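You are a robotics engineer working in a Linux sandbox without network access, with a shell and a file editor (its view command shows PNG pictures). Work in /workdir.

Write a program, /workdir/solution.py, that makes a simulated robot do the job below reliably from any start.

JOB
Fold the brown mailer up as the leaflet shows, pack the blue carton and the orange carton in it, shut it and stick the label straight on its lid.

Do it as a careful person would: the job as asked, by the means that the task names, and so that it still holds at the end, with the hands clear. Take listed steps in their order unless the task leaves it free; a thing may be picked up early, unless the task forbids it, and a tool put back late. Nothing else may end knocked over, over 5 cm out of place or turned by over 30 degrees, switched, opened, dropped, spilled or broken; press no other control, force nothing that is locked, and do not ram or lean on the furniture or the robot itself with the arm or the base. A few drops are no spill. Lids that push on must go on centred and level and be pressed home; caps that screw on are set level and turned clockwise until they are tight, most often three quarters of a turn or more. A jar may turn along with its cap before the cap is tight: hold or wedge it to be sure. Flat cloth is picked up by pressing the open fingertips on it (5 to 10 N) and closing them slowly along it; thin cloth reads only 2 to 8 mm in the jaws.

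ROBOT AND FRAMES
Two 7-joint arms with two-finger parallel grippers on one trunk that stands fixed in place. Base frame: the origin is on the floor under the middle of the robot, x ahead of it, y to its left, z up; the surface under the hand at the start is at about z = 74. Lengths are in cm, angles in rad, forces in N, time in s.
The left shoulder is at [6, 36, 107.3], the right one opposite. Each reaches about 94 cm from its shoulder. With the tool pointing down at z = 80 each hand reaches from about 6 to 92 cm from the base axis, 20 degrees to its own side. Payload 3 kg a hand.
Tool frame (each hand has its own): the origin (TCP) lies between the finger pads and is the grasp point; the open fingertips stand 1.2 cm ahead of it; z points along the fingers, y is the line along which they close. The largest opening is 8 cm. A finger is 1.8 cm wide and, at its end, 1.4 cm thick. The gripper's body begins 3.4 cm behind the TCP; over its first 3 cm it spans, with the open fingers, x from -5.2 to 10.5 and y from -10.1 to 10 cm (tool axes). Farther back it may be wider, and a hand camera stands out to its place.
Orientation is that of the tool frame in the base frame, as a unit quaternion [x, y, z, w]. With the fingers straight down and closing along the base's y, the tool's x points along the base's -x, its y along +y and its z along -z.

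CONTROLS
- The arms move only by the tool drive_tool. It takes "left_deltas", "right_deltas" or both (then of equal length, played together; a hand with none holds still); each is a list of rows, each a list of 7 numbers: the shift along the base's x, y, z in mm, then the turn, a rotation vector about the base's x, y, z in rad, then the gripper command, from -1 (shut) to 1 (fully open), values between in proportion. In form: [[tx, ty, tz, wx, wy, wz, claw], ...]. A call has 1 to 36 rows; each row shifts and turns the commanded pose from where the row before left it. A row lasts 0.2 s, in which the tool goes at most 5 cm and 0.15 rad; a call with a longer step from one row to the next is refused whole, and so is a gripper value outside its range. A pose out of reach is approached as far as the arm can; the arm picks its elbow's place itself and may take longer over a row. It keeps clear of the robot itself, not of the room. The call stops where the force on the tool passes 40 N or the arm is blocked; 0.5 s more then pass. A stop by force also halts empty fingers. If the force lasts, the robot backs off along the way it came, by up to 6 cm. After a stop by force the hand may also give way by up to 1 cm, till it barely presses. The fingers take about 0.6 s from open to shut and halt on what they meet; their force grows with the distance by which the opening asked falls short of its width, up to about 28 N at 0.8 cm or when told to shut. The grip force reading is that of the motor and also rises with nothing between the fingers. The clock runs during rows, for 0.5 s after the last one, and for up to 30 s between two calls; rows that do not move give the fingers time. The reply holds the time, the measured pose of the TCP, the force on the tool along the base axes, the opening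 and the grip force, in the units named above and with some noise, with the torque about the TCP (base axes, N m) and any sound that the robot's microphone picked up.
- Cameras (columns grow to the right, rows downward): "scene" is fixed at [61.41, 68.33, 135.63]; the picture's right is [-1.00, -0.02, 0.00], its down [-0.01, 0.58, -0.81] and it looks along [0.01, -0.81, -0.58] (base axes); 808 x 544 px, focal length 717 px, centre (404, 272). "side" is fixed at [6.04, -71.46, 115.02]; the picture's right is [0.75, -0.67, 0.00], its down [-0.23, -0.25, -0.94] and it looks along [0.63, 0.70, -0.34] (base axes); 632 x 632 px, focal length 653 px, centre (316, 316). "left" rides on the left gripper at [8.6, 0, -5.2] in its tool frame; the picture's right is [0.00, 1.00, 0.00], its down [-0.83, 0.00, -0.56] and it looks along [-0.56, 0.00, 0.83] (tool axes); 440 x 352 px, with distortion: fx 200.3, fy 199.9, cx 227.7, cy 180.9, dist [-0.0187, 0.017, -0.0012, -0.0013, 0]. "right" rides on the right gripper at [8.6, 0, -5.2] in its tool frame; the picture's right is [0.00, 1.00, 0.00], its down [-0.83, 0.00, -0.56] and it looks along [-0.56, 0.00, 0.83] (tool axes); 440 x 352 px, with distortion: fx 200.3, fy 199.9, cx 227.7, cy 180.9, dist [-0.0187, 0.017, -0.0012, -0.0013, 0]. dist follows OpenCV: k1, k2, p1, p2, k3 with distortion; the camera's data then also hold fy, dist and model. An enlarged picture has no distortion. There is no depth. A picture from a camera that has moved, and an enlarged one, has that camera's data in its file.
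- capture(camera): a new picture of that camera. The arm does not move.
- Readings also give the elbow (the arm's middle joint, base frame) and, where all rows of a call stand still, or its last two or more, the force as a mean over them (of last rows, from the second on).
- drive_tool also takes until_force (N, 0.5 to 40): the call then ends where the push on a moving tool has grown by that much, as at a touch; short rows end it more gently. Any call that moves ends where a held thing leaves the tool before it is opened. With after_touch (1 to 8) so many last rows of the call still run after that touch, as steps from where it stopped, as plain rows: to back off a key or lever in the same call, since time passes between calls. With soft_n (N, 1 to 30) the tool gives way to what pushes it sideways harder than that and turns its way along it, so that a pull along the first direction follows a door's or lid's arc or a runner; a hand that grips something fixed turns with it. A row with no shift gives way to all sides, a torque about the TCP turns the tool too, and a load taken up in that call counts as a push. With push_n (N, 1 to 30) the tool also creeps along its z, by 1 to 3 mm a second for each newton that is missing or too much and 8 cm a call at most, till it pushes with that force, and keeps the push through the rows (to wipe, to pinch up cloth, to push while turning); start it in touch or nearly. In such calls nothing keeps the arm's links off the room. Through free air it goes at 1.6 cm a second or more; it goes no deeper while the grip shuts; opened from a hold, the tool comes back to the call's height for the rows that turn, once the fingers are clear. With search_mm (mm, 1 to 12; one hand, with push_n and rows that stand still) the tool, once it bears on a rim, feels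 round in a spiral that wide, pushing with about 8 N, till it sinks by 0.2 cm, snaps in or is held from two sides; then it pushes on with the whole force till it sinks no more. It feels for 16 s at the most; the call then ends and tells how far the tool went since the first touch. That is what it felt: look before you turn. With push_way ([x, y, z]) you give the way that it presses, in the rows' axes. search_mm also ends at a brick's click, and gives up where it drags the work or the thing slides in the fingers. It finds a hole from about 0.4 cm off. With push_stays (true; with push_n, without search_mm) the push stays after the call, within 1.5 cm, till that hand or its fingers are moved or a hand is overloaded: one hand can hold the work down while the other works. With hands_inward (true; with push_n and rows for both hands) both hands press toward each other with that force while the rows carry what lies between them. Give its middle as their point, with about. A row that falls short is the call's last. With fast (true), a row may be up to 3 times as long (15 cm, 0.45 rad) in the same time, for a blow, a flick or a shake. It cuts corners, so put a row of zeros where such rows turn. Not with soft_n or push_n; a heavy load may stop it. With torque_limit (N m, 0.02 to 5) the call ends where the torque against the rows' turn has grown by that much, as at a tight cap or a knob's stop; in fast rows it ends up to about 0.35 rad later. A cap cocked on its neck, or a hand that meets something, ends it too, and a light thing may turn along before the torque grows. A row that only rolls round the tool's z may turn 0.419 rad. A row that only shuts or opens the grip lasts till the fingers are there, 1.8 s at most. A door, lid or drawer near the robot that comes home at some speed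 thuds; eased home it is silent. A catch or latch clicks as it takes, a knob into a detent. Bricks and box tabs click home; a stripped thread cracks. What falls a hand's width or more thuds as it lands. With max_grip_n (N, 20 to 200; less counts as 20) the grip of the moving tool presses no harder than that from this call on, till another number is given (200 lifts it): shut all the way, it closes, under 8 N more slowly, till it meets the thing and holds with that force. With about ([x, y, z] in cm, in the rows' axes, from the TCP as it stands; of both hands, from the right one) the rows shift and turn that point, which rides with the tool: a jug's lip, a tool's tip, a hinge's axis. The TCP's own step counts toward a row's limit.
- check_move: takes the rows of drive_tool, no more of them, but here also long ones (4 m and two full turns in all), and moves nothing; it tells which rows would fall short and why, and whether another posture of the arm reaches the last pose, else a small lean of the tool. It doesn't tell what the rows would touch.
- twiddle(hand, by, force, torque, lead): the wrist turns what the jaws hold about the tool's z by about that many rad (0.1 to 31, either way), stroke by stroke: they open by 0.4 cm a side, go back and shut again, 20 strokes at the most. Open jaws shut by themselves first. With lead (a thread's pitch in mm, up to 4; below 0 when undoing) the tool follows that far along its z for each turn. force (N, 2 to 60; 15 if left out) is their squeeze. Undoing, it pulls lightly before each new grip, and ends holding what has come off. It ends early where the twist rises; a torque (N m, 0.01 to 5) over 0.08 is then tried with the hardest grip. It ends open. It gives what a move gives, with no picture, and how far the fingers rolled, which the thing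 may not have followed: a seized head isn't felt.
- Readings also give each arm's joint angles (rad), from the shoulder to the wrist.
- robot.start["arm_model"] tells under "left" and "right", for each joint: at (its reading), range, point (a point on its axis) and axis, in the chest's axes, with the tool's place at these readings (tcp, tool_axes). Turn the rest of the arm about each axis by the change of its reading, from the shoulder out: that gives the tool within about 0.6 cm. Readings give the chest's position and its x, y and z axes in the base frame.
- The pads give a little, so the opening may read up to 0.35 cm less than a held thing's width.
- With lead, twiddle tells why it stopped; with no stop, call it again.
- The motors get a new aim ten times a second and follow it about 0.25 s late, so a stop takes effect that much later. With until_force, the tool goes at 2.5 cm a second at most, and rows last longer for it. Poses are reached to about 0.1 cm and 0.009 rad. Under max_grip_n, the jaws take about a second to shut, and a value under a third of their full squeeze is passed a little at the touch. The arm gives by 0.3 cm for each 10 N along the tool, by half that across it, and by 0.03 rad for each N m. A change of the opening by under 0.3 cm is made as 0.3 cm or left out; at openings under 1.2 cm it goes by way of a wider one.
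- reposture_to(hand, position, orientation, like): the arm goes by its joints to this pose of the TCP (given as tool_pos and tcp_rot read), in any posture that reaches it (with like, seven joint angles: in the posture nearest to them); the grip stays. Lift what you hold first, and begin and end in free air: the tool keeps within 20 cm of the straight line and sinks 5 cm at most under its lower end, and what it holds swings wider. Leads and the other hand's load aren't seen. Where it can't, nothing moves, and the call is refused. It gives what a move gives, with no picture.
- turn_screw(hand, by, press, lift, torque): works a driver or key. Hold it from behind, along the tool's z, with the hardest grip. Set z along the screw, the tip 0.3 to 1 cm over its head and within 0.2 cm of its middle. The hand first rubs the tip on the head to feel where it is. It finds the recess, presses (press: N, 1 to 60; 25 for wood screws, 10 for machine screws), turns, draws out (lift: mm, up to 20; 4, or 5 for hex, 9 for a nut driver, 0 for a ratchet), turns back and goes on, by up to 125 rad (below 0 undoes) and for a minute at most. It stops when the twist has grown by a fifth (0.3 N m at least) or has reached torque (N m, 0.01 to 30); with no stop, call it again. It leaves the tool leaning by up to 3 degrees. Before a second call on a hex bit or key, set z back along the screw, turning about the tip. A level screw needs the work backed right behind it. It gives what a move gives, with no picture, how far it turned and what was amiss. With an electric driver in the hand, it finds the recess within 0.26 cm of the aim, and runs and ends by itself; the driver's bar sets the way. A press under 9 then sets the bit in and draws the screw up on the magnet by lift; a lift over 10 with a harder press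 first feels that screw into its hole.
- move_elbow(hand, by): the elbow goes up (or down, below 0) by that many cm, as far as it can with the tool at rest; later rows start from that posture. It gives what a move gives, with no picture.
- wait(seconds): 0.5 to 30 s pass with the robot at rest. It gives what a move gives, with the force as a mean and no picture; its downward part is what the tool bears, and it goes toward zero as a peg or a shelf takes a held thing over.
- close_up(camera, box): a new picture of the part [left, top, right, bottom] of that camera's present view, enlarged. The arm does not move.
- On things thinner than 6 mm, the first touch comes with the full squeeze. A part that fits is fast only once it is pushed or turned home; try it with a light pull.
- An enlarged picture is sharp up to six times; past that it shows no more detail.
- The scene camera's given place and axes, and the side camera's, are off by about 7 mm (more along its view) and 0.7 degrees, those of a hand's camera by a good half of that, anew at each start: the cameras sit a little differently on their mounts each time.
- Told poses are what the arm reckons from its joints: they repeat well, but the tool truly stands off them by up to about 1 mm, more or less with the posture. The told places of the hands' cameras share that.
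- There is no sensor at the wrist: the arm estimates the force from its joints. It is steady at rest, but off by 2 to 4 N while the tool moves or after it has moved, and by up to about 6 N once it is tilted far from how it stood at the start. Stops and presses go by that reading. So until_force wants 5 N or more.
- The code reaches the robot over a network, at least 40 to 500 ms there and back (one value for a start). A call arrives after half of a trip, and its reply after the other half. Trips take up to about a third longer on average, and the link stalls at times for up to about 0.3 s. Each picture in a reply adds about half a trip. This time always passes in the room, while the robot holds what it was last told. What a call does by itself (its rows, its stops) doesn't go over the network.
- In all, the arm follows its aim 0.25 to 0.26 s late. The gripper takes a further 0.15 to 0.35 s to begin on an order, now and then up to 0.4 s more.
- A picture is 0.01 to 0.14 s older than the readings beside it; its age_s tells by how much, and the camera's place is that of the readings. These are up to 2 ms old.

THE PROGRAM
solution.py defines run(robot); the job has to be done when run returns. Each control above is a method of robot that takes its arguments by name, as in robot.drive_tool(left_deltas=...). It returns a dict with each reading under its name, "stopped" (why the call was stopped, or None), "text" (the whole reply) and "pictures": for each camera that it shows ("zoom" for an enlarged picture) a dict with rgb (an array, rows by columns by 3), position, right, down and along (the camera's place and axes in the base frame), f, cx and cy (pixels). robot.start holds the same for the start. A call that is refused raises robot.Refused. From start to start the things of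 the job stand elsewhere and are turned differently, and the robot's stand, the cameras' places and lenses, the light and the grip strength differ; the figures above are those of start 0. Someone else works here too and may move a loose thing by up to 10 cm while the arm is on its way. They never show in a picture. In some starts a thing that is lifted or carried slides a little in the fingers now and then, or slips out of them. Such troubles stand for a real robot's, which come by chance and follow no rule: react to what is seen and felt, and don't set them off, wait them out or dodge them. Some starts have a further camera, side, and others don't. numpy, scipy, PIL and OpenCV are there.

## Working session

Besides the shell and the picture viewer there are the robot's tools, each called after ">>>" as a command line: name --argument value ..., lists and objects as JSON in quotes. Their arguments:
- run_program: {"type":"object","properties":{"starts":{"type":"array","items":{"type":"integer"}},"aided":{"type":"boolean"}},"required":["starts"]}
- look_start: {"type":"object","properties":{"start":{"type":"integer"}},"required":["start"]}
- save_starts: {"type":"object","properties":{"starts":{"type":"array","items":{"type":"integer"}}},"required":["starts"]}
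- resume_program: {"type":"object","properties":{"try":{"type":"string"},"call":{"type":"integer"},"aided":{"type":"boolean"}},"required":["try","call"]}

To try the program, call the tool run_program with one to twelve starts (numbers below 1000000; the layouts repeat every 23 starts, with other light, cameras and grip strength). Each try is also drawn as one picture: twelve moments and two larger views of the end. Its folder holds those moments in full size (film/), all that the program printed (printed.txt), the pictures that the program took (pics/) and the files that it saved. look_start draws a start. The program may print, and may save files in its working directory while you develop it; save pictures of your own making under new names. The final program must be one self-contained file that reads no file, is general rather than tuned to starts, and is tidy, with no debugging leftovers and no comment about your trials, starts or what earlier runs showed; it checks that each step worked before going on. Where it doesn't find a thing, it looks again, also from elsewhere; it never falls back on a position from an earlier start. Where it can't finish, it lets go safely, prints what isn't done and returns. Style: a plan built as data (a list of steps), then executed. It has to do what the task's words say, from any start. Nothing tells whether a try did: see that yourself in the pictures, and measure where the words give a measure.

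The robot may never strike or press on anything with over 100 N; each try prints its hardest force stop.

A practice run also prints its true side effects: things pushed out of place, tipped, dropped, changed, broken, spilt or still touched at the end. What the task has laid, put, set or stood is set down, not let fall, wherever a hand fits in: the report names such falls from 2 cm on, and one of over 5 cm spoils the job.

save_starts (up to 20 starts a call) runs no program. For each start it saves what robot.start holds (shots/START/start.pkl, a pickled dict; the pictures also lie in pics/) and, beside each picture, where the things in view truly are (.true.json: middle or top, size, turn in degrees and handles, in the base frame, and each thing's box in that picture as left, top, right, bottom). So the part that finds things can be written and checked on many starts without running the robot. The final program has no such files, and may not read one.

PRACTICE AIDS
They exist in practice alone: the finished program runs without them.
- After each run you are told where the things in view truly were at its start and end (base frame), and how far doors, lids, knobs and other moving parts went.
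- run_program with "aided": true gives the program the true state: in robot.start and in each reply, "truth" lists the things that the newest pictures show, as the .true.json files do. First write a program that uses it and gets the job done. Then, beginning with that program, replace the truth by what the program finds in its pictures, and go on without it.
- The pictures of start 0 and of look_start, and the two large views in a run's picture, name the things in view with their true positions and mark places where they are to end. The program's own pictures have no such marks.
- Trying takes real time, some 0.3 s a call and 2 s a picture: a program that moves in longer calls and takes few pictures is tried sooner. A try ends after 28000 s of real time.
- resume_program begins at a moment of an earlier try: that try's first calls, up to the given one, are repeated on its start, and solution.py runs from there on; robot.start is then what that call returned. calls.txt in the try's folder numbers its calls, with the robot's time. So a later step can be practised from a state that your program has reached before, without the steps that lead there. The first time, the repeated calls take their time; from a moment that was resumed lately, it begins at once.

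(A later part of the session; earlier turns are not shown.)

```bash
cd /workdir && cat geom.py ka.py lg.py tr.py; cat t17.py | head -30; sed -n 1,30p dry.py
```

```text
"""offline clearance model, mailer frame"""
import numpy as np, cv2
from scipy.spatial import ConvexHull
from scipy.spatial.transform import Rotation as Ro
from PIL import Image
class Cv:
    def __init__(s,name,V):
        s.name=name; s.V=np.array(V,float); H=ConvexHull(s.V); s.eq=np.unique(H.equations.round(5),axis=0); s.tri=H.simplices
        E=set()
        for i,t in enumerate(H.simplices):
            for k in range(3):
                if np.abs(H.equations[i]-H.equations[H.neighbors[i][k]]).max()>1e-4: E.add(tuple(sorted((t[(k+1)%3],t[(k+2)%3]))))
        s.E=sorted(E); s.S=np.vstack([np.linspace(s.V[a],s.V[b],2+int(np.linalg.norm(s.V[a]-s.V[b])/.25)) for a,b in s.E])
    def moved(s,R,t,name=None):
        o=object.__new__(Cv); o.name=name or s.name; o.V=s.V@R.T+t; o.S=s.S@R.T+t; n=s.eq[:,:3]@R.T; o.eq=np.c_[n,s.eq[:,3]-n@t]; o.E=s.E; o.tri=s.tri; return o
def dist(a,b):
    g=np.maximum(a.V.min(0)-b.V.max(0),b.V.min(0)-a.V.max(0)).max()
    if g>3: return g
    return max(g,min((a.S@b.eq[:,:3].T+b.eq[:,3]).max(1).min(),(b.S@a.eq[:,:3].T+a.eq[:,3]).max(1).min()))
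def bx(name,x,y,h): return Cv(name,[(a,b,-c) for a in x for b in y for c in h])
FING=[Cv('tip',[(x*s,y,z) for s in(1,-1) for y in(0,1.35) for x,z in((.9,-.6),(.9,1.2))]),
      Cv('shin',[(x*s,y,-h) for s in(1,-1) for x,y,h in((.9,.7,.6),(.9,1.45,.6),(1,1.65,2.35),(1,2.5,2.35))]),bx('root',(-1.05,1.05),(1.05,2.5),(2.35,3.5))]
c34,s34=.83,.56
REST=[Cv('body',[(x*s,y*t,-h) for s in(1,-1) for t in(1,-1) for x,y,h in((1.3,9.8,3.4),(2,10.2,4),(2.9,10.3,9),(2.9,9.8,11))]),
      Cv('cam',[(9.5+a*c34+b*s34,y,-6.6+a*s34-b*c34) for a in(-1.35,1.35) for b in(-1.35,1.35) for y in(-1.4,1.4)]),
      Cv('arm',[(x,y,-h+d) for x,h in((2.5,11),(9,7)) for y in(-.5,.5) for d in(-.5,.5)]),
      bx('blk',(-5.3,-2.9),(-1.5,1.5),(4.6,8.4)),
      Cv('wrist',[(4.6*np.cos(a),4.6*np.sin(a),-h) for a in np.arange(12)*np.pi/6 for h in(11,29)])]
def hand(tag,p,R,W):
    R=R.as_matrix(); out=[c.moved(R,p,tag+c.name) for c in REST]
    k=1 if tag=='L' else -1; out.append(bx('pilot',(-3.5,3.5),(3*k,9.6*k),(10.3,14.5)).moved(R,p,tag+'pilot'))
    for s,n in((1,'+'),(-1,'-')):
        Q=R@np.diag([s,s,1.]); out+=[c.moved(Q,p+Q@[0,W/2,0],tag+c.name+n) for c in FING]
    return out
def slab(name,pts): return Cv(name,[(x,y,z) for x,y in pts for z in(0,.3)])
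def rect(x0,x1,y0,y1): return [(x0,y0),(x1,y0),(x1,y1),(x0,y1)]
P={} # name: parent, hinge point, axis, solid
def add(n,par,h,ax,pts): P[n]=(par,np.array([*h,.15]),np.array([*ax,0.]),slab(n,pts))
add('base',None,(0,0),(1,0),rect(-8.8,8.8,-5.4,5.4)); add('fw','base',(0,-5.42),(-1,0),rect(-8.55,8.55,-10.7,-5.45)); add('bw','base',(0,5.42),(1,0),rect(-8.55,8.55,5.45,10.7))
add('l','bw',(0,10.7),(1,0),rect(-7.75,7.75,10.75,21.15)); add('tf','l',(0,21.15),(1,0),[(s*x,y) for s in(1,-1) for x,y in((7.25,21.2),(7.25,23.6),(6.6,25.2),(4.95,25.9))])
for s,n in((1,'r'),(-1,'l')):
    for t,m in((-1,'f'),(1,'b')): add(n+m+'e',m+'w',(s*8.55,0),(0,-s),[(s*x,t*y) for x,y in((8.6,5.7),(13.15,5.7),(13.55,6.1),(13.55,8.9),(11,10.4),(8.6,10.5))])
    add(n+'ow','base',(s*8.87,0),(0,-s),rect(s*8.9,s*14.05,-5.55,5.55)); add(n+'wt',n+'ow',(s*14.07,0),(0,-s),rect(s*14.1,s*14.8,-5.2,5.2))
    add(n+'iw',n+'wt',(s*14.83,0),(0,-s),[(s*x,t*y) for t in(1,-1) for x,y in((14.85,5.2),(20,4.85),(20.3,3.8))])
    add(n+'lw','l',(s*7.75,0),(0,-s),[(s*x,y) for x,y in((7.8,20.6),(12,19.1),(12,15.6),(11.3,14.2),(10.3,12.8),(9,11.6),(7.8,11))])
def frames(ang):
    T={}
    for n,(par,h,ax,c) in P.items():
        r=Ro.from_rotvec(ax*np.radians(ang.get(n,0))).as_matrix(); R,t=T.get(par,(np.eye(3),np.zeros(3))); T[n]=(R@r,t+R@(h-r@h))
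    return T
def box(ang): return [P[n][3].moved(*T) for n,T in frames(ang).items()]
def clear(ang,L=None,R=None,edge=-99,lim=.7,skip=()):
    B=box(ang); Hs=[hand(t,*q) for t,q in(('L',L),('R',R)) if q is not None]; out=[]
    T=bx('table',(-45,45),(edge if edge>-50 else -45,50),(0,3))
    for H in Hs:
        for a in H: out+=[(dist(a,b),a.name,b.name) for b in B+[T]]
    if len(Hs)==2: out+=[(dist(a,b),a.name,b.name) for a in Hs[0] for b in Hs[1]]
    return ' '.join(f'{a}/{b}={d:.2f}' for d,a,b in sorted(out) if d<lim and not any(k in a+'/'+b for k in skip))
def draw(ang,L=None,R=None,views=((0,0),(90,0),(0,90),(35,30)),S=9,c=(0,2,9),size=400):
    C=[(b,(200,150,90)) for b in box(ang)]
    for t,q,col in(('L',L,(120,150,255)),('R',R,(255,130,130))):
        if q is not None: C+=[(b,col) for b in hand(t,*q)]
    ims=[]
    for az,el in views:
        M=(Ro.from_euler('x',el,degrees=True)*Ro.from_euler('z',-az,degrees=True)).as_matrix(); im=np.full((size,size,3),255,np.uint8)
        f=lambda V:np.c_[size/2+((V-c)@M.T)[:,0]*S,size/2-((V-c)@M.T)[:,2]*S].astype(np.int32)
        for b,col in C:
            o=im.copy(); U=f(b.V); cv2.fillConvexPoly(o,cv2.convexHull(U),col); im=cv2.addWeighted(im,.75,o,.25,0)
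            for i,j in b.E: cv2.line(im,tuple(map(int,U[i])),tuple(map(int,U[j])),tuple(int(x*.6) for x in col),1)
        ims.append(im)
    return np.hstack(ims)
def save(ims): Image.fromarray(np.vstack(ims)).save('/workdir/v/a.png')
"""static arm analysis"""
import glob
for f in sorted(glob.glob('src/p*.py')): exec(compile(open(f).read(),f,'exec'))
import arms as AR
np.set_printoptions(precision=2,suppress=True,linewidth=200)
def ik3(h,pose,q3=0,q=None):
    K=AR.KN[h]; k=SIGN[h]; out=pose.at[:2]-shoulder(h); b=math.atan2(out[1],out[0]); roll=b-math.radians(yaw_and_lean(h,pose.rot)[0])
    q=vec(k*b,.5,q3,1.95,0,.8,k*roll) if q is None else q.copy(); q[2]=q3; R=pose.rot.as_matrix(); f=[0,1,3,4,5,6]
    for i in range(60):
        tp,tR,P,A=K.fk(q); e=np.r_[(pose.at-tp)/30,Rotation.from_matrix(R@tR.T).as_rotvec()]
        if np.linalg.norm(e)<1e-4: break
        J=np.vstack([np.cross(A,tp-P).T/30,A.T])[:,f]; d=np.linalg.solve(J.T@J+1e-4*np.eye(6),J.T@e); q[f]+=d*min(1,.3/np.abs(d).max()); q=np.clip(q,K.rng[:,0],K.rng[:,1])
    return q,np.linalg.norm(e)*30
def pair(x,y,L,R,q3=(0,0),yaw=-90):
    F=Frame(x,y,74,yaw); ql,el=ik3('left',F.pose(L.on('left')),q3[0]); qr,er=ik3('right',F.pose(R),q3[1])
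    return AR.armarm(ql,qr)[0],ql,qr,el,er
"""lg.py RUN [from] [to] : compact log; from/to are call numbers; 's' = summary"""
import sys,glob,re
for d in sorted(glob.glob(f'runs/{sys.argv[1]}*')):
    a=sys.argv[2:]; summary=a[:1]==['s']; lo,hi=(0,9999) if summary else ([int(x) for x in a]+[0,9999][len(a):]); n=0; print('#####',d[5:]); pend=None
    for l in open(d+'/log.txt'):
        l=l.rstrip(); m=re.match(r'(\d+) \d+s ',l)
        if m: n=int(m[1])
        if not lo<=n<=hi: continue
        l=re.sub(r'STOP stopped in row (\d+) \((\w)\w+ hand\): the force on the tool changed.*',r'touch',l)
        l=re.sub(r'stopped in row (\d+) \((\w)\w+ hand\): the force on the tool passed.*',r'40N row\1 \2',l)
        l=re.sub(r'np.float64\(([^)]*)\)',r'\1',l); l=re.sub(r' \d+s ',' ',l,count=1) if m else l; l=re.sub(r'(hold_down|take_wall|go_home|let_go|set_down|leave_wall|pick):\d+<\w+',r'\1',l)
        if l.startswith('=='): pend=l; continue
        if m and not re.search('STOP|reach|HEARD|REFUSED',l) and (summary or '=' not in l): continue
        if l.startswith('PRINT Could') and '40N' in l: continue
        if pend: print(pend); pend=None
        print(l.replace('w8.0','').replace('w0.0','')[:200])
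import pickle,glob,sys,numpy as np
np.set_printoptions(precision=2,suppress=True,linewidth=200)
def trace(run):
    f=open(glob.glob(f'runs/{run}*')[0]+'/trace.pk','rb'); out=[]
    while True:
        try: out.append(pickle.load(f))
        except EOFError: return out
if __name__=='__main__':
    import arms as AR
    for e in trace(sys.argv[1]):
        r=e['r']
        if 'left_joint angles' in r and int(sys.argv[2])<=e['n']<=int(sys.argv[3]):
            print(e['n'],e['where'][0],*[f"{h[0].upper()}{np.round(r[h+'_tool_pos']).astype(int)}{np.array(r[h+'_joint angles']).round(1)}" for h in('left','right')],AR.armarm(r['left_joint angles'],r['right_joint angles'])[0])
from dry import *
for n in range(23):
    T=LAY[n]; lab=st(T['label']); ft=feeder_top(lab)[0][:4,:2]; m=st(T['brown mailer'])
    print(n,'edge',EDGE[n],ENDS[n],f"M({m['x']:.0f},{m['y']:.0f},{m['yaw']:.0f})",*[f"({c['x']:.0f},{c['y']:.0f})r{np.linalg.norm(vec(c['x'],c['y'])-shoulder('right')):.0f}" for c in (st(T[k+' carton']) for k in CARTON_SLOTS)],f"L({lab['x']:.0f},{lab['y']:.0f},{lab['yaw']:.0f})r{np.linalg.norm(vec(lab['x'],lab['y'])-shoulder('left')):.0f} feeder x>{ft[:,0].min():.0f} y>{ft[:,1].min():.0f}")
"""offline dry run: kinematics + clearances"""
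import sys,pickle,glob
for f in sorted(glob.glob('src/p*.py')): exec(compile(open(f).read(),f,'exec'))
import arms as AR, geom
np.set_printoptions(precision=2,suppress=True,linewidth=200)
LAY=pickle.load(open('v/layouts.pkl','rb'))
EDGE=[44,39,43,44,39,44,49,43,49,44,49,44,44,44,49,39,39,49,54,39,44,49,44]
ENDS=[(-54,35),(-41,44),(-46,40),(-41,45),(-51,35),(-55,30),(-50,35),(-51,34),(-41,45),(-55,32),(-41,45),(-55,35),(-55,30),(-56,30),(-46,39),(-40,45),(-45,39),(-48,39),(-37,48),(-54,35),(-46,40),(-52,34),(-41,41)]
SHORT={'front':'fw','back':'bw','lid':'l','tuck':'tf'}
for sd in HANDS:
    for k,v in {'front ear':'fe','back ear':'be','outer':'ow','top':'wt','inner':'iw','wing':'lw'}.items(): SHORT[f'{sd} {k}']=sd[0]+v
class Fake:
    class Refused(Exception): pass
    def __init__(s,n):
        S=pickle.load(open(f'shots/{n}/start.pkl','rb')); s.t=0; s.log=[]; s.step=''; s.tag=''
        s.p={h:Pose(vec(*S[h+'_tool_pos']),Rotation.from_quat(S[h+'_tcp_rot']),8) for h in HANDS}; s.q={h:vec(*S[h+'_joint angles']) for h in HANDS}; s.start=s.read()
    def read(s):
        r=dict(stopped=None,text='',t=s.t)
        for h in HANDS: r.update({h+'_tool_pos':s.p[h].at,h+'_tcp_rot':s.p[h].rot.as_quat(),h+'_grip_width':s.p[h].gap,h+'_joint angles':s.q[h]})
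        return r
    def drive_tool(s,**kw):
        rows={h:kw[h+'_deltas'] for h in HANDS if h+'_deltas' in kw}
        f=sys._getframe()
        while f.f_back and not(f.f_code.co_filename.endswith('p8.py') and f.f_code.co_name!='move'): f=f.f_back
        for i in range(len(next(iter(rows.values())))):
            err={}
            for h in rows:
                r=vec(*rows[h][i]); assert np.linalg.norm(r[:3])<=50 and np.linalg.norm(r[3:6])<=.15,r
                s.p[h]=Pose(s.p[h].at+r[:3]/10,Rotation.from_rotvec(r[3:6])*s.p[h].rot,r[6]*4+4); s.q[h],err[h]=AR.KN[h].ik(s.p[h].at,s.p[h].rot,s.q[h],n=12)
            s.t+=.2; s.log.append(dict(step=s.step,line=f.f_lineno,p=dict(s.p),q=dict(s.q),err=err,box=dict(s.job.box or {}),pre=s.pre))
```

```bash
cd /workdir && python3 t17.py; python3 lg.py 073_start7 s 2>/dev/null | head -60; ls runs | tail -8
```

```text
0 edge 44 (-54, 35) M(59,-3,-157) (62,-42)r56 (52,-36)r46 L(69,24,-77)r64 feeder x>67 y>18
1 edge 39 (-41, 44) M(58,6,-61) (61,-22)r57 (74,-24)r69 L(70,34,-70)r64 feeder x>67 y>28
2 edge 43 (-46, 40) M(59,-1,-84) (78,-18)r74 (59,-36)r53 L(64,31,-115)r58 feeder x>60 y>21
3 edge 44 (-41, 45) M(64,0,61) (71,-19)r67 (74,-33)r69 L(79,36,-124)r73 feeder x>75 y>25
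4 edge 39 (-51, 35) M(64,-4,173) (72,-37)r66 (56,-39)r50 L(74,20,-61)r70 feeder x>70 y>14
5 edge 44 (-55, 30) M(62,-19,-90) (88,-41)r82 (70,-45)r65 L(60,15,-105)r58 feeder x>57 y>6
6 edge 49 (-50, 35) M(65,-11,-123) (91,-36)r85 (68,-38)r62 L(71,22,-62)r67 feeder x>67 y>16
7 edge 43 (-51, 34) M(57,-19,-47) (77,-36)r71 (78,-45)r72 L(80,21,-65)r75 feeder x>76 y>15
8 edge 49 (-41, 45) M(68,-12,-3) (68,-36)r62 (58,-34)r52 L(73,34,-109)r67 feeder x>69 y>25
9 edge 44 (-55, 32) M(67,-22,40) (62,-47)r57 (78,-41)r72 L(69,10,-121)r68 feeder x>65 y>-1
10 edge 49 (-41, 45) M(65,1,53) (62,-26)r57 (76,-23)r71 L(85,29,-62)r80 feeder x>81 y>23
11 edge 44 (-55, 35) M(61,6,175) (70,-30)r64 (69,-42)r63 L(72,24,-99)r67 feeder x>69 y>17
12 edge 44 (-55, 30) M(63,-9,-123) (64,-46)r59 (82,-34)r76 L(72,16,-84)r69 feeder x>70 y>9
13 edge 44 (-56, 30) M(66,-10,118) (54,-38)r48 (70,-42)r64 L(72,21,-89)r67 feeder x>70 y>15
14 edge 49 (-46, 39) M(67,3,152) (72,-27)r67 (57,-29)r51 L(68,27,-58)r63 feeder x>64 y>21
15 edge 39 (-40, 45) M(61,12,-163) (49,-24)r44 (60,-29)r55 L(52,33,-68)r46 feeder x>48 y>27
16 edge 39 (-45, 39) M(60,-11,34) (71,-27)r66 (53,-33)r47 L(50,24,-70)r46 feeder x>47 y>18
17 edge 49 (-48, 39) M(67,11,-148) (59,-31)r53 (59,-13)r58 L(76,32,-88)r71 feeder x>75 y>26
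18 edge 54 (-37, 48) M(68,5,158) (68,-27)r62 (83,-19)r79 L(88,42,-114)r82 feeder x>84 y>32
19 edge 39 (-54, 35) M(58,-19,-23) (52,-38)r46 (77,-38)r71 L(50,10,-65)r51 feeder x>46 y>4
20 edge 44 (-46, 40) M(65,11,-172) (64,-40)r59 (70,-29)r64 L(60,32,-106)r54 feeder x>57 y>23
21 edge 49 (-52, 34) M(64,-28,-18) (66,-45)r61 (78,-45)r73 L(72,24,-76)r67 feeder x>69 y>18
22 edge 44 (-41, 41) M(68,-7,44) (75,-34)r69 (55,-31)r49 L(77,30,-93)r72 feeder x>76 y>24
##### 073_start7
LOOK resume | err [0. 0. 0.] fw=72(+0) bw=40(+48) Lfe=-11(-1) Lbe=-16(+16) Rfe=-10(+1) Rbe=-16(+17) Rw=6(+1)
== 7 draw the mailer to the bench (call 139)
LOOK draw the mailer to the bench | err [0.3 0.1 0. ] fw=72(+1) bw=86(-45) Lfe=-11(+0) Lbe=-16(+0) Rfe=-10(+0) Rbe=-16(+0) Rw=6(+0)
== 8 fold the right ears in (call 151)
157 fold_ears:1183 L[-4,0,15] R[-1,-2,-1] bw=87 Rbe=125 right hand out of reach, approached as far as the arm can: row 13 (row 13: the arm would meet the other arm; short by 0.8 cm and 0.035 rad)
PRINT Could not fold the right ears in this time: a pose is out of reach.
LOOK fold the right ears in | err [-0.1 -2.1  0. ] fw=72(+0) bw=86(-0) Lfe=-11(+0) Lbe=-16(+0) Rfe=-10(+96) Rbe=67(+19) Rw=5(+1)
LOOK fold the right ears in | err [-0.4  0.  -1. ] fw=81(-9) bw=75(+11) Lfe=-11(+0) Lbe=-16(-0) Rfe=90(-4) Rbe=84(+2) Rw=5(-0)
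== 9 fold the left ears in (call 184)
LOOK fold the left ears in | err [-0.2  0.   0. ] fw=84(-4) bw=77(-2) Lfe=86(-0) Lbe=88(-2) Rfe=90(+0) Rbe=84(+0) Rw=5(+0)
== 10 fold and lock the left side (call 202)
LOOK fold and lock the left side | err [0.  0.1 0. ] fw=88(-4) bw=83(-6) Lfe=90(-3) Lbe=89(-2) Lo=90(+0) Lt=76(+14) Li=103(-13) Rfe=90(+0) Rbe=83(+0) Rw=5(+0)
== 11 fold and lock the right side (call 225)
240 lock_side:1235<fold_side:1222 R[-1,0,0]w0.3 Li=92 STOP stopped in row 16 (right hand): the held thing left the tool; the commanded pose is now the measured one
LOOK fold and lock the right side | err [-0.1 -0.5  1. ] fw=86(+2) bw=82(+0) l=-6(+6) Lfe=86(+3) Lbe=89(+1) Lo=52(+38) Lt=44(+32) Li=66(+37) Rfe=90(+0) Rbe=83(+0) Ro=0(+90) Rt=1(+89) Ri=1(+89) Rw=-2(+
266 lock_side:1238<fold_side:1222 R[-7,-5,27]w0.9 Rt=86 Ri=94 M=(58.4,2.5,0.1,-90) HEARD click, click
LOOK fold and lock the right side | err [ 0.4 -0.2 -1. ] fw=88(-3) bw=82(+1) l=-6(-0) Lfe=86(+0) Lbe=86(+3) Lo=41(+11) Lt=44(+0) Li=66(+0) Rfe=89(+0) Rbe=89(-6) Ro=90(+0) Rt=85(+5) Ri=94(-4)
== 12 pack the blue carton (call 275)
281 pack:1074 R[-1,-1,0]w3.8 B=(69.5,-30.9,1.1,98) STOP stopped in row 6 (right hand): the held thing left the tool; the commanded pose is now the measured one
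PRINT Could not pack the blue carton this time: the carton is not in the fingers.
LOOK pack the blue carton | err [0. 0. 0.] fw=88(+0) bw=82(+0) l=-6(+0) Lfe=86(+0) Lbe=86(+0) Lo=41(+0) Lt=44(+0) Li=66(+0) Rfe=89(+0) Rbe=89(+0) Ro=90(+0) Rt=85(+0) Ri=94(+0)
LOOK pack the blue carton | err [0. 0. 0.] fw=88(-0) bw=88(-6) l=-6(+0) Lfe=86(+0) Lbe=86(+0) Lo=40(+0) Lt=38(+5) Li=60(+6) Rfe=89(+0) Rbe=89(+0) Ro=90(+0) Rt=85(+0) Ri=94(+0)
== 13 pack the orange carton (call 307)
LOOK pack the orange carton | err [0. 0. 0.] fw=88(+0) bw=88(+0) l=-6(+0) Lfe=86(+0) Lbe=86(+0) Lo=40(+0) Lt=38(+0) Li=60(+0) Rfe=89(+0) Rbe=89(+0) Ro=90(+0) Rt=85(+0) Ri=94(+0)
== 14 fold the left wing (call 324)
330 fold_wing:1251 L[2,3,2]w1.8 fw=91 l=10 Lt=40 Lw=10 Rbe=89 M=(57.9,1.7,0.9,-89,t5) B=(58.0,5.9,2.4,90,t5) O=(58.2,-0.8,2.1,91,t5) STOP 40N row5 l
LOOK fold the left wing | err [0.2 0.9 0. ] fw=90(-1) bw=89(-1) l=5(-11) Lfe=86(-0) Lbe=86(-1) Lo=41(-1) Lt=40(-2) Li=63(-2) Lw=7(+78) Rfe=90(-0) Rbe=90(-0) Ro=90(+0) Rt=85(+0) Ri=94(-0)
LOOK fold the left wing | err [0.  4.9 0. ] fw=90(-0) bw=88(+1) l=4(+0) Lfe=86(+0) Lbe=86(+0) Lo=41(+0) Lt=43(-2) Li=66(-3) Lw=7(+78) Rfe=90(+0) Rbe=89(+0) Ro=90(+0) Rt=85(+0) Ri=94(-0)
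GAVE UP fold the left wing every try has failed
PRINT GAVE UP fold the left wing every try has failed
070_start19
070_start3
071_start2
071_start3
071_start6
071_start7
072_start7
073_start7
```

```bash
cd /workdir; sed -n 30,200p dry.py; cat s2.py | head -80
```

```text
            s.t+=.2; s.log.append(dict(step=s.step,line=f.f_lineno,p=dict(s.p),q=dict(s.q),err=err,box=dict(s.job.box or {}),pre=s.pre))
        s.t+=.8; return s.read()
    def wait(s,seconds): s.t+=seconds; return s.read()
    def reposture_to(s,hand,position,orientation,like): s.q[hand],e=AR.KN[hand].ik(s.p[hand].at,s.p[hand].rot,like); s.t+=3; return s.read()
def st(t,z=74): return dict(x=t['centre'][0],y=t['centre'][1],z=z,yaw=t['yaw'])
class Dry(Job):
    def survey(s):
        n=s.n; T=LAY[n]; s.box=st(T['brown mailer']); s.cartons={c:st(T[c+' carton']) for c in CARTON_SLOTS}; s.label=st(T['label'],81.5); s.edge=EDGE[n]
        s.table=(GRID[...,0]>s.edge)&(GRID[...,1]>ENDS[n][0])&(GRID[...,1]<ENDS[n][1])
        S=pickle.load(open(f'shots/{n}/start.pkl','rb')); v=[View(c,p) for c,p in S['pictures'].items()]
        near=footprint(mailer_solids(s.box)+[block(*CARTON)(c)[0] for c in s.cartons.values()])
        s.leaf=ndimage.binary_opening(s.table&(from_above(v,'table',74)==0)&(room_left(near)>2)&(GRID[...,0]>s.edge+36)&(from_above(v[:1],'white',74)>0),iterations=1)
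        s.obstacles=s.leaf|footprint(block(*LABEL,0)(s.label)+feeder_top(s.label))
        s.site,s.bench=choose_sites(s.box,s.edge,s.obstacles,s.cartons.values())
        if s.force: s.site.update(y=s.force[1]); s.bench.update(x=s.force[0],y=s.force[1])
        s.keep_out=carton_keep_out(s.box,s.site,s.bench); s.packed=set(); s.stuck=False
    def look(s): s.go_home()
    def capture(s,c): return None
    def is_packed(s,c): return c in s.packed
    def pack(s,c): Job.pack(s,c); s.packed.add(c)
    def label_is_on(s): return s.stuck
    def stick_label(s): Job.stick_label(s); s.stuck=True
    def check_carton_held(s): pass
    def confirm(s,h): pass
    def lean_lid_back(s,h): Job.lean_lid_back(s,h); s.box['lid']=-6
    def shut_lid(s): s.box['lid']=-2; Job.shut_lid(s)
def dry(n,force=None,upto=99):
    r=Fake(n); j=r.job=Dry(r); j.n=n; j.force=force
    G=globals(); G['find_carton']=lambda v,c,z,w:j.cartons[c]; G['find_label']=lambda *a:j.label; G['fit_label']=lambda v,f,s,sp:(s,1)
    pose=j.arms.pose; j.arms.pose=lambda h:(lambda p:p.opened(.3) if p.gap<.01 else p)(pose(h))
    def feel(h,goal,speed=1.5): j.arms.move({h:[goal.shifted(z=1.5 if r.step.startswith(('slide','fold the back')) and goal.gap==0 else .7)]},speed)
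    j.arms.feel=feel; count={}
    for s in make_plan(j)[:upto]:
        r.step=s.title
        for k in range(s.tries):
            if s.done(): break
            r.pre=dict(j.box or {}); count[s.title]=k+1
            try: s.action()
            except Trouble as e: print('   TROUBLE',s.title,e); return r,j,count
            j.look()
    return r,j,count
def kin_report(r):
    out={}
    for e in r.log:
        k=(e['step'][:22],e['line'])
        for h,x in e['err'].items():
            m=AR.KN[h].margin(e['q'][h])
            if x>.3 or m.min()<.03: out[k+(h[0],'reach')]=max(out.get(k+(h[0],'reach'),(0,)),(round(x,1),f'q{m.argmin()+1}'))
    for e in r.log[::3]:
        d=AR.armarm(e['q']['left'],e['q']['right'])[0]; k=(e['step'][:22],e['line'],'arms')
        if d[0]<2: out[k]=min(out.get(k,(9,)),d)
    return out
if __name__=='__main__':
    for n in map(int,sys.argv[1:]):
        r,j,c=dry(n); print(n,f"site {j.site['x']:.0f},{j.site['y']} bench {j.bench['x']:.0f} t={r.t:.0f}",{k.split()[0]+k.split()[2][0]:v for k,v in c.items() if k.startswith(('move','slide'))},'blocked',((swept(EDGE_SWEEP,j.site)|swept(BENCH_SWEEP,j.site,j.bench))&j.obstacles).sum())
        for k,v in kin_report(r).items(): print('    ',k,v)
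def s_carry(b,h,c,yaw):
    q=b.here(h); k=h[0].upper(); b.m(**{k:shift(q,0,0,.3)},v=5); b.B=Box(c,yaw); b.m(**{k:[shift(q,0,0,.3),q]},v=10,w=.4); b.rep('carried')
def s_pack(b,name,x,push=None):
    t=b.truth[name]; c=A(*t['centre']); yaw=(t['yaw']+90+70)%180-70; R=Rz(yaw)*DOWN; up=A(0,0,1)
    g=A(c[0],c[1],76.0)
    b.go(right=[(g+20*up,R,7),(g+4*up,R,7)],v=25); b.go(right=(g,R,7),v=10); b.go(right=(g,R,3.9),hold=2); print(name,b.last['right_grip_width'],b.last['right_grasp_force'])
    q=(A(x,-.1,2.32),att(0),3.9); b.go(right=(g+22*up,R),v=20)
    b.m(R=[shift(q,0,-3,22),shift(q,0,-.4,7)],v=22); b.m(R=q,v=8); b.m(R=(None,None,5.3),hold=2); b.m(R=shift(b.here('right'),0,0,2),v=10)
    if push is not None:
        b.m(R=[(A(x+4.3,-.1,4.3),att(0),0),(A(x+4.3,-.1,2.5),att(0),0),(A(push+3.65,-.1,2.5),att(0),0),(A(push+4.1,-.1,2.5),att(0),0)],v=8)
    b.m(R=[b.up('right',8),shift(b.up('right',22),0,-3,0)],v=20); b.cap('right'); print(name,b.B.R.inv().apply(A(*b.truth[name]['centre'])-b.B.c),b.truth[name]['yaw']-b.B.yaw); b.rep('packed')
def s_wing(b,side,look=lambda:0,with_tuck=False):
    h,o=('right','left')[::side]; k,j=h[0].upper(),o[0].upper(); b.fix()
    M=lambda way=None,hw=None,**kw: b.m(**{k:way and [mir(q,side) for q in way],j:hw and [mir(q,-side) for q in hw]},**kw)
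    g=shift(grip(3,0,7),0,0,-.45); q=wing(-25)
    M([(A(26,6,22),att(0,20),7),shift(q,8,0,6),shift(q,4,0,0)],[(A(12,-10,20),att(90,0),7),shift(g,0,-2.5,6),shift(g,0,-2.5,0)],v=22)
    M(hw=[(g[0],g[1],1.5),(g[0],g[1],0)],v=5,hold=1); b.rep('pinched')
    M([q]+[wing(w) for w in np.linspace(0,135,10)],v=8); b.rep('135')
    M([squeeze(3.6),squeeze(1.9)],v=5,hold=8); look(); b.rep('squeezed')
    M([wing(130),wing(100),wing(70),shift(wing(70),3,0,0)],v=10); b.rep('wing')
    if with_tuck:
        q=tuck(-25); M([shift(q,8,0,0),q]+[tuck(t) for t in np.linspace(0,92,8)],v=10,hold=20); look(); b.rep('tuck')
        M([tuck(70),tuck(40),shift(tuck(40),8,0,3)],v=12); b.rep('tuck rest')
    M(hw=[(g[0],g[1],1.5),shift(g,0,-2.9,0),shift(g,0,-2.9,4),shift(g,0,-9,6),(A(20,-12,18),att(45,10),7)],v=12); look(); b.rep('free')
def s_close(b,look=lambda:0):
    b.fix(); M=lambda way=None,hw=None,**kw: b.m(L=way and [shift(mir(q),1,0,0) for q in way],R=hw,**kw)
    rep=lambda t:(b.rep(t,'l tf llw rlw fw bw'),np.linalg.norm(b.F('left'))>22 and t!='down' and (look(),exit())); R=att(90,0,0); S=backstop(5.3,4.1,22)
    M([(A(8,-3,26),R,8),(A(0,4.3,23.5),R,8),(A(0,4.3,17.5),R,8)],[(A(24,10,18),S[1],0),shift(S,8,3,3),shift(S,1,2,0)],v=20); rep('over')
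    M([(A(0,4.3,16.6),R,8),(A(0,3.5,14.6),R,8),(A(0,2.5,12.7),R,8)],v=4,hold=8); rep('pressed')
    M([(A(0,3.3,15),R,8),(A(0,4.3,22.5),R,8)],v=12); rep('rest')
    M([shift(steer(0,45,lean=20),0,.5,4.2)]+[steer(l,t,lean=20) for l,t in((0,45),(3,60),(7,72),(12,83))],v=7); rep('12')
    M([steer(l,85,lean=20) for l in(18,24,30,36,42)],[S],v=6); rep(42)
    for L in(((46,87),(50,90)),((54,97),(58,105)),((62,110),(65,109))): M([steer(*x) for x in L],v=4); rep(L[-1])
    look(); M([steer(68,105),steer(72,101)],v=3); rep(72); look()
    M([(lidpt(l,0,5,-.15)+A(0,-4,1.2),R,8) for l in(72,72,76,80)],v=5); rep(80)
    M([(lidpt(l,0,5,-.15)+A(0,-4,1.2),R,8) for l in(85,89)],v=5); rep(89); look()
    M([shift(mir(b.up('left',12)),1,0,0)],[shift(S,1,2,0),shift(S,10,3,6)],v=8,hold=2); rep('off'); look()
    M([(A(0,-3.5,12),R,0),(A(0,-3.5,6.65),R,0)],v=5,hold=10); rep('down'); M([(A(0,-3.5,12),R,0),(A(12,-8,22),R,0)],v=15); rep('free'); look(); b.wait(10); rep('later')
```

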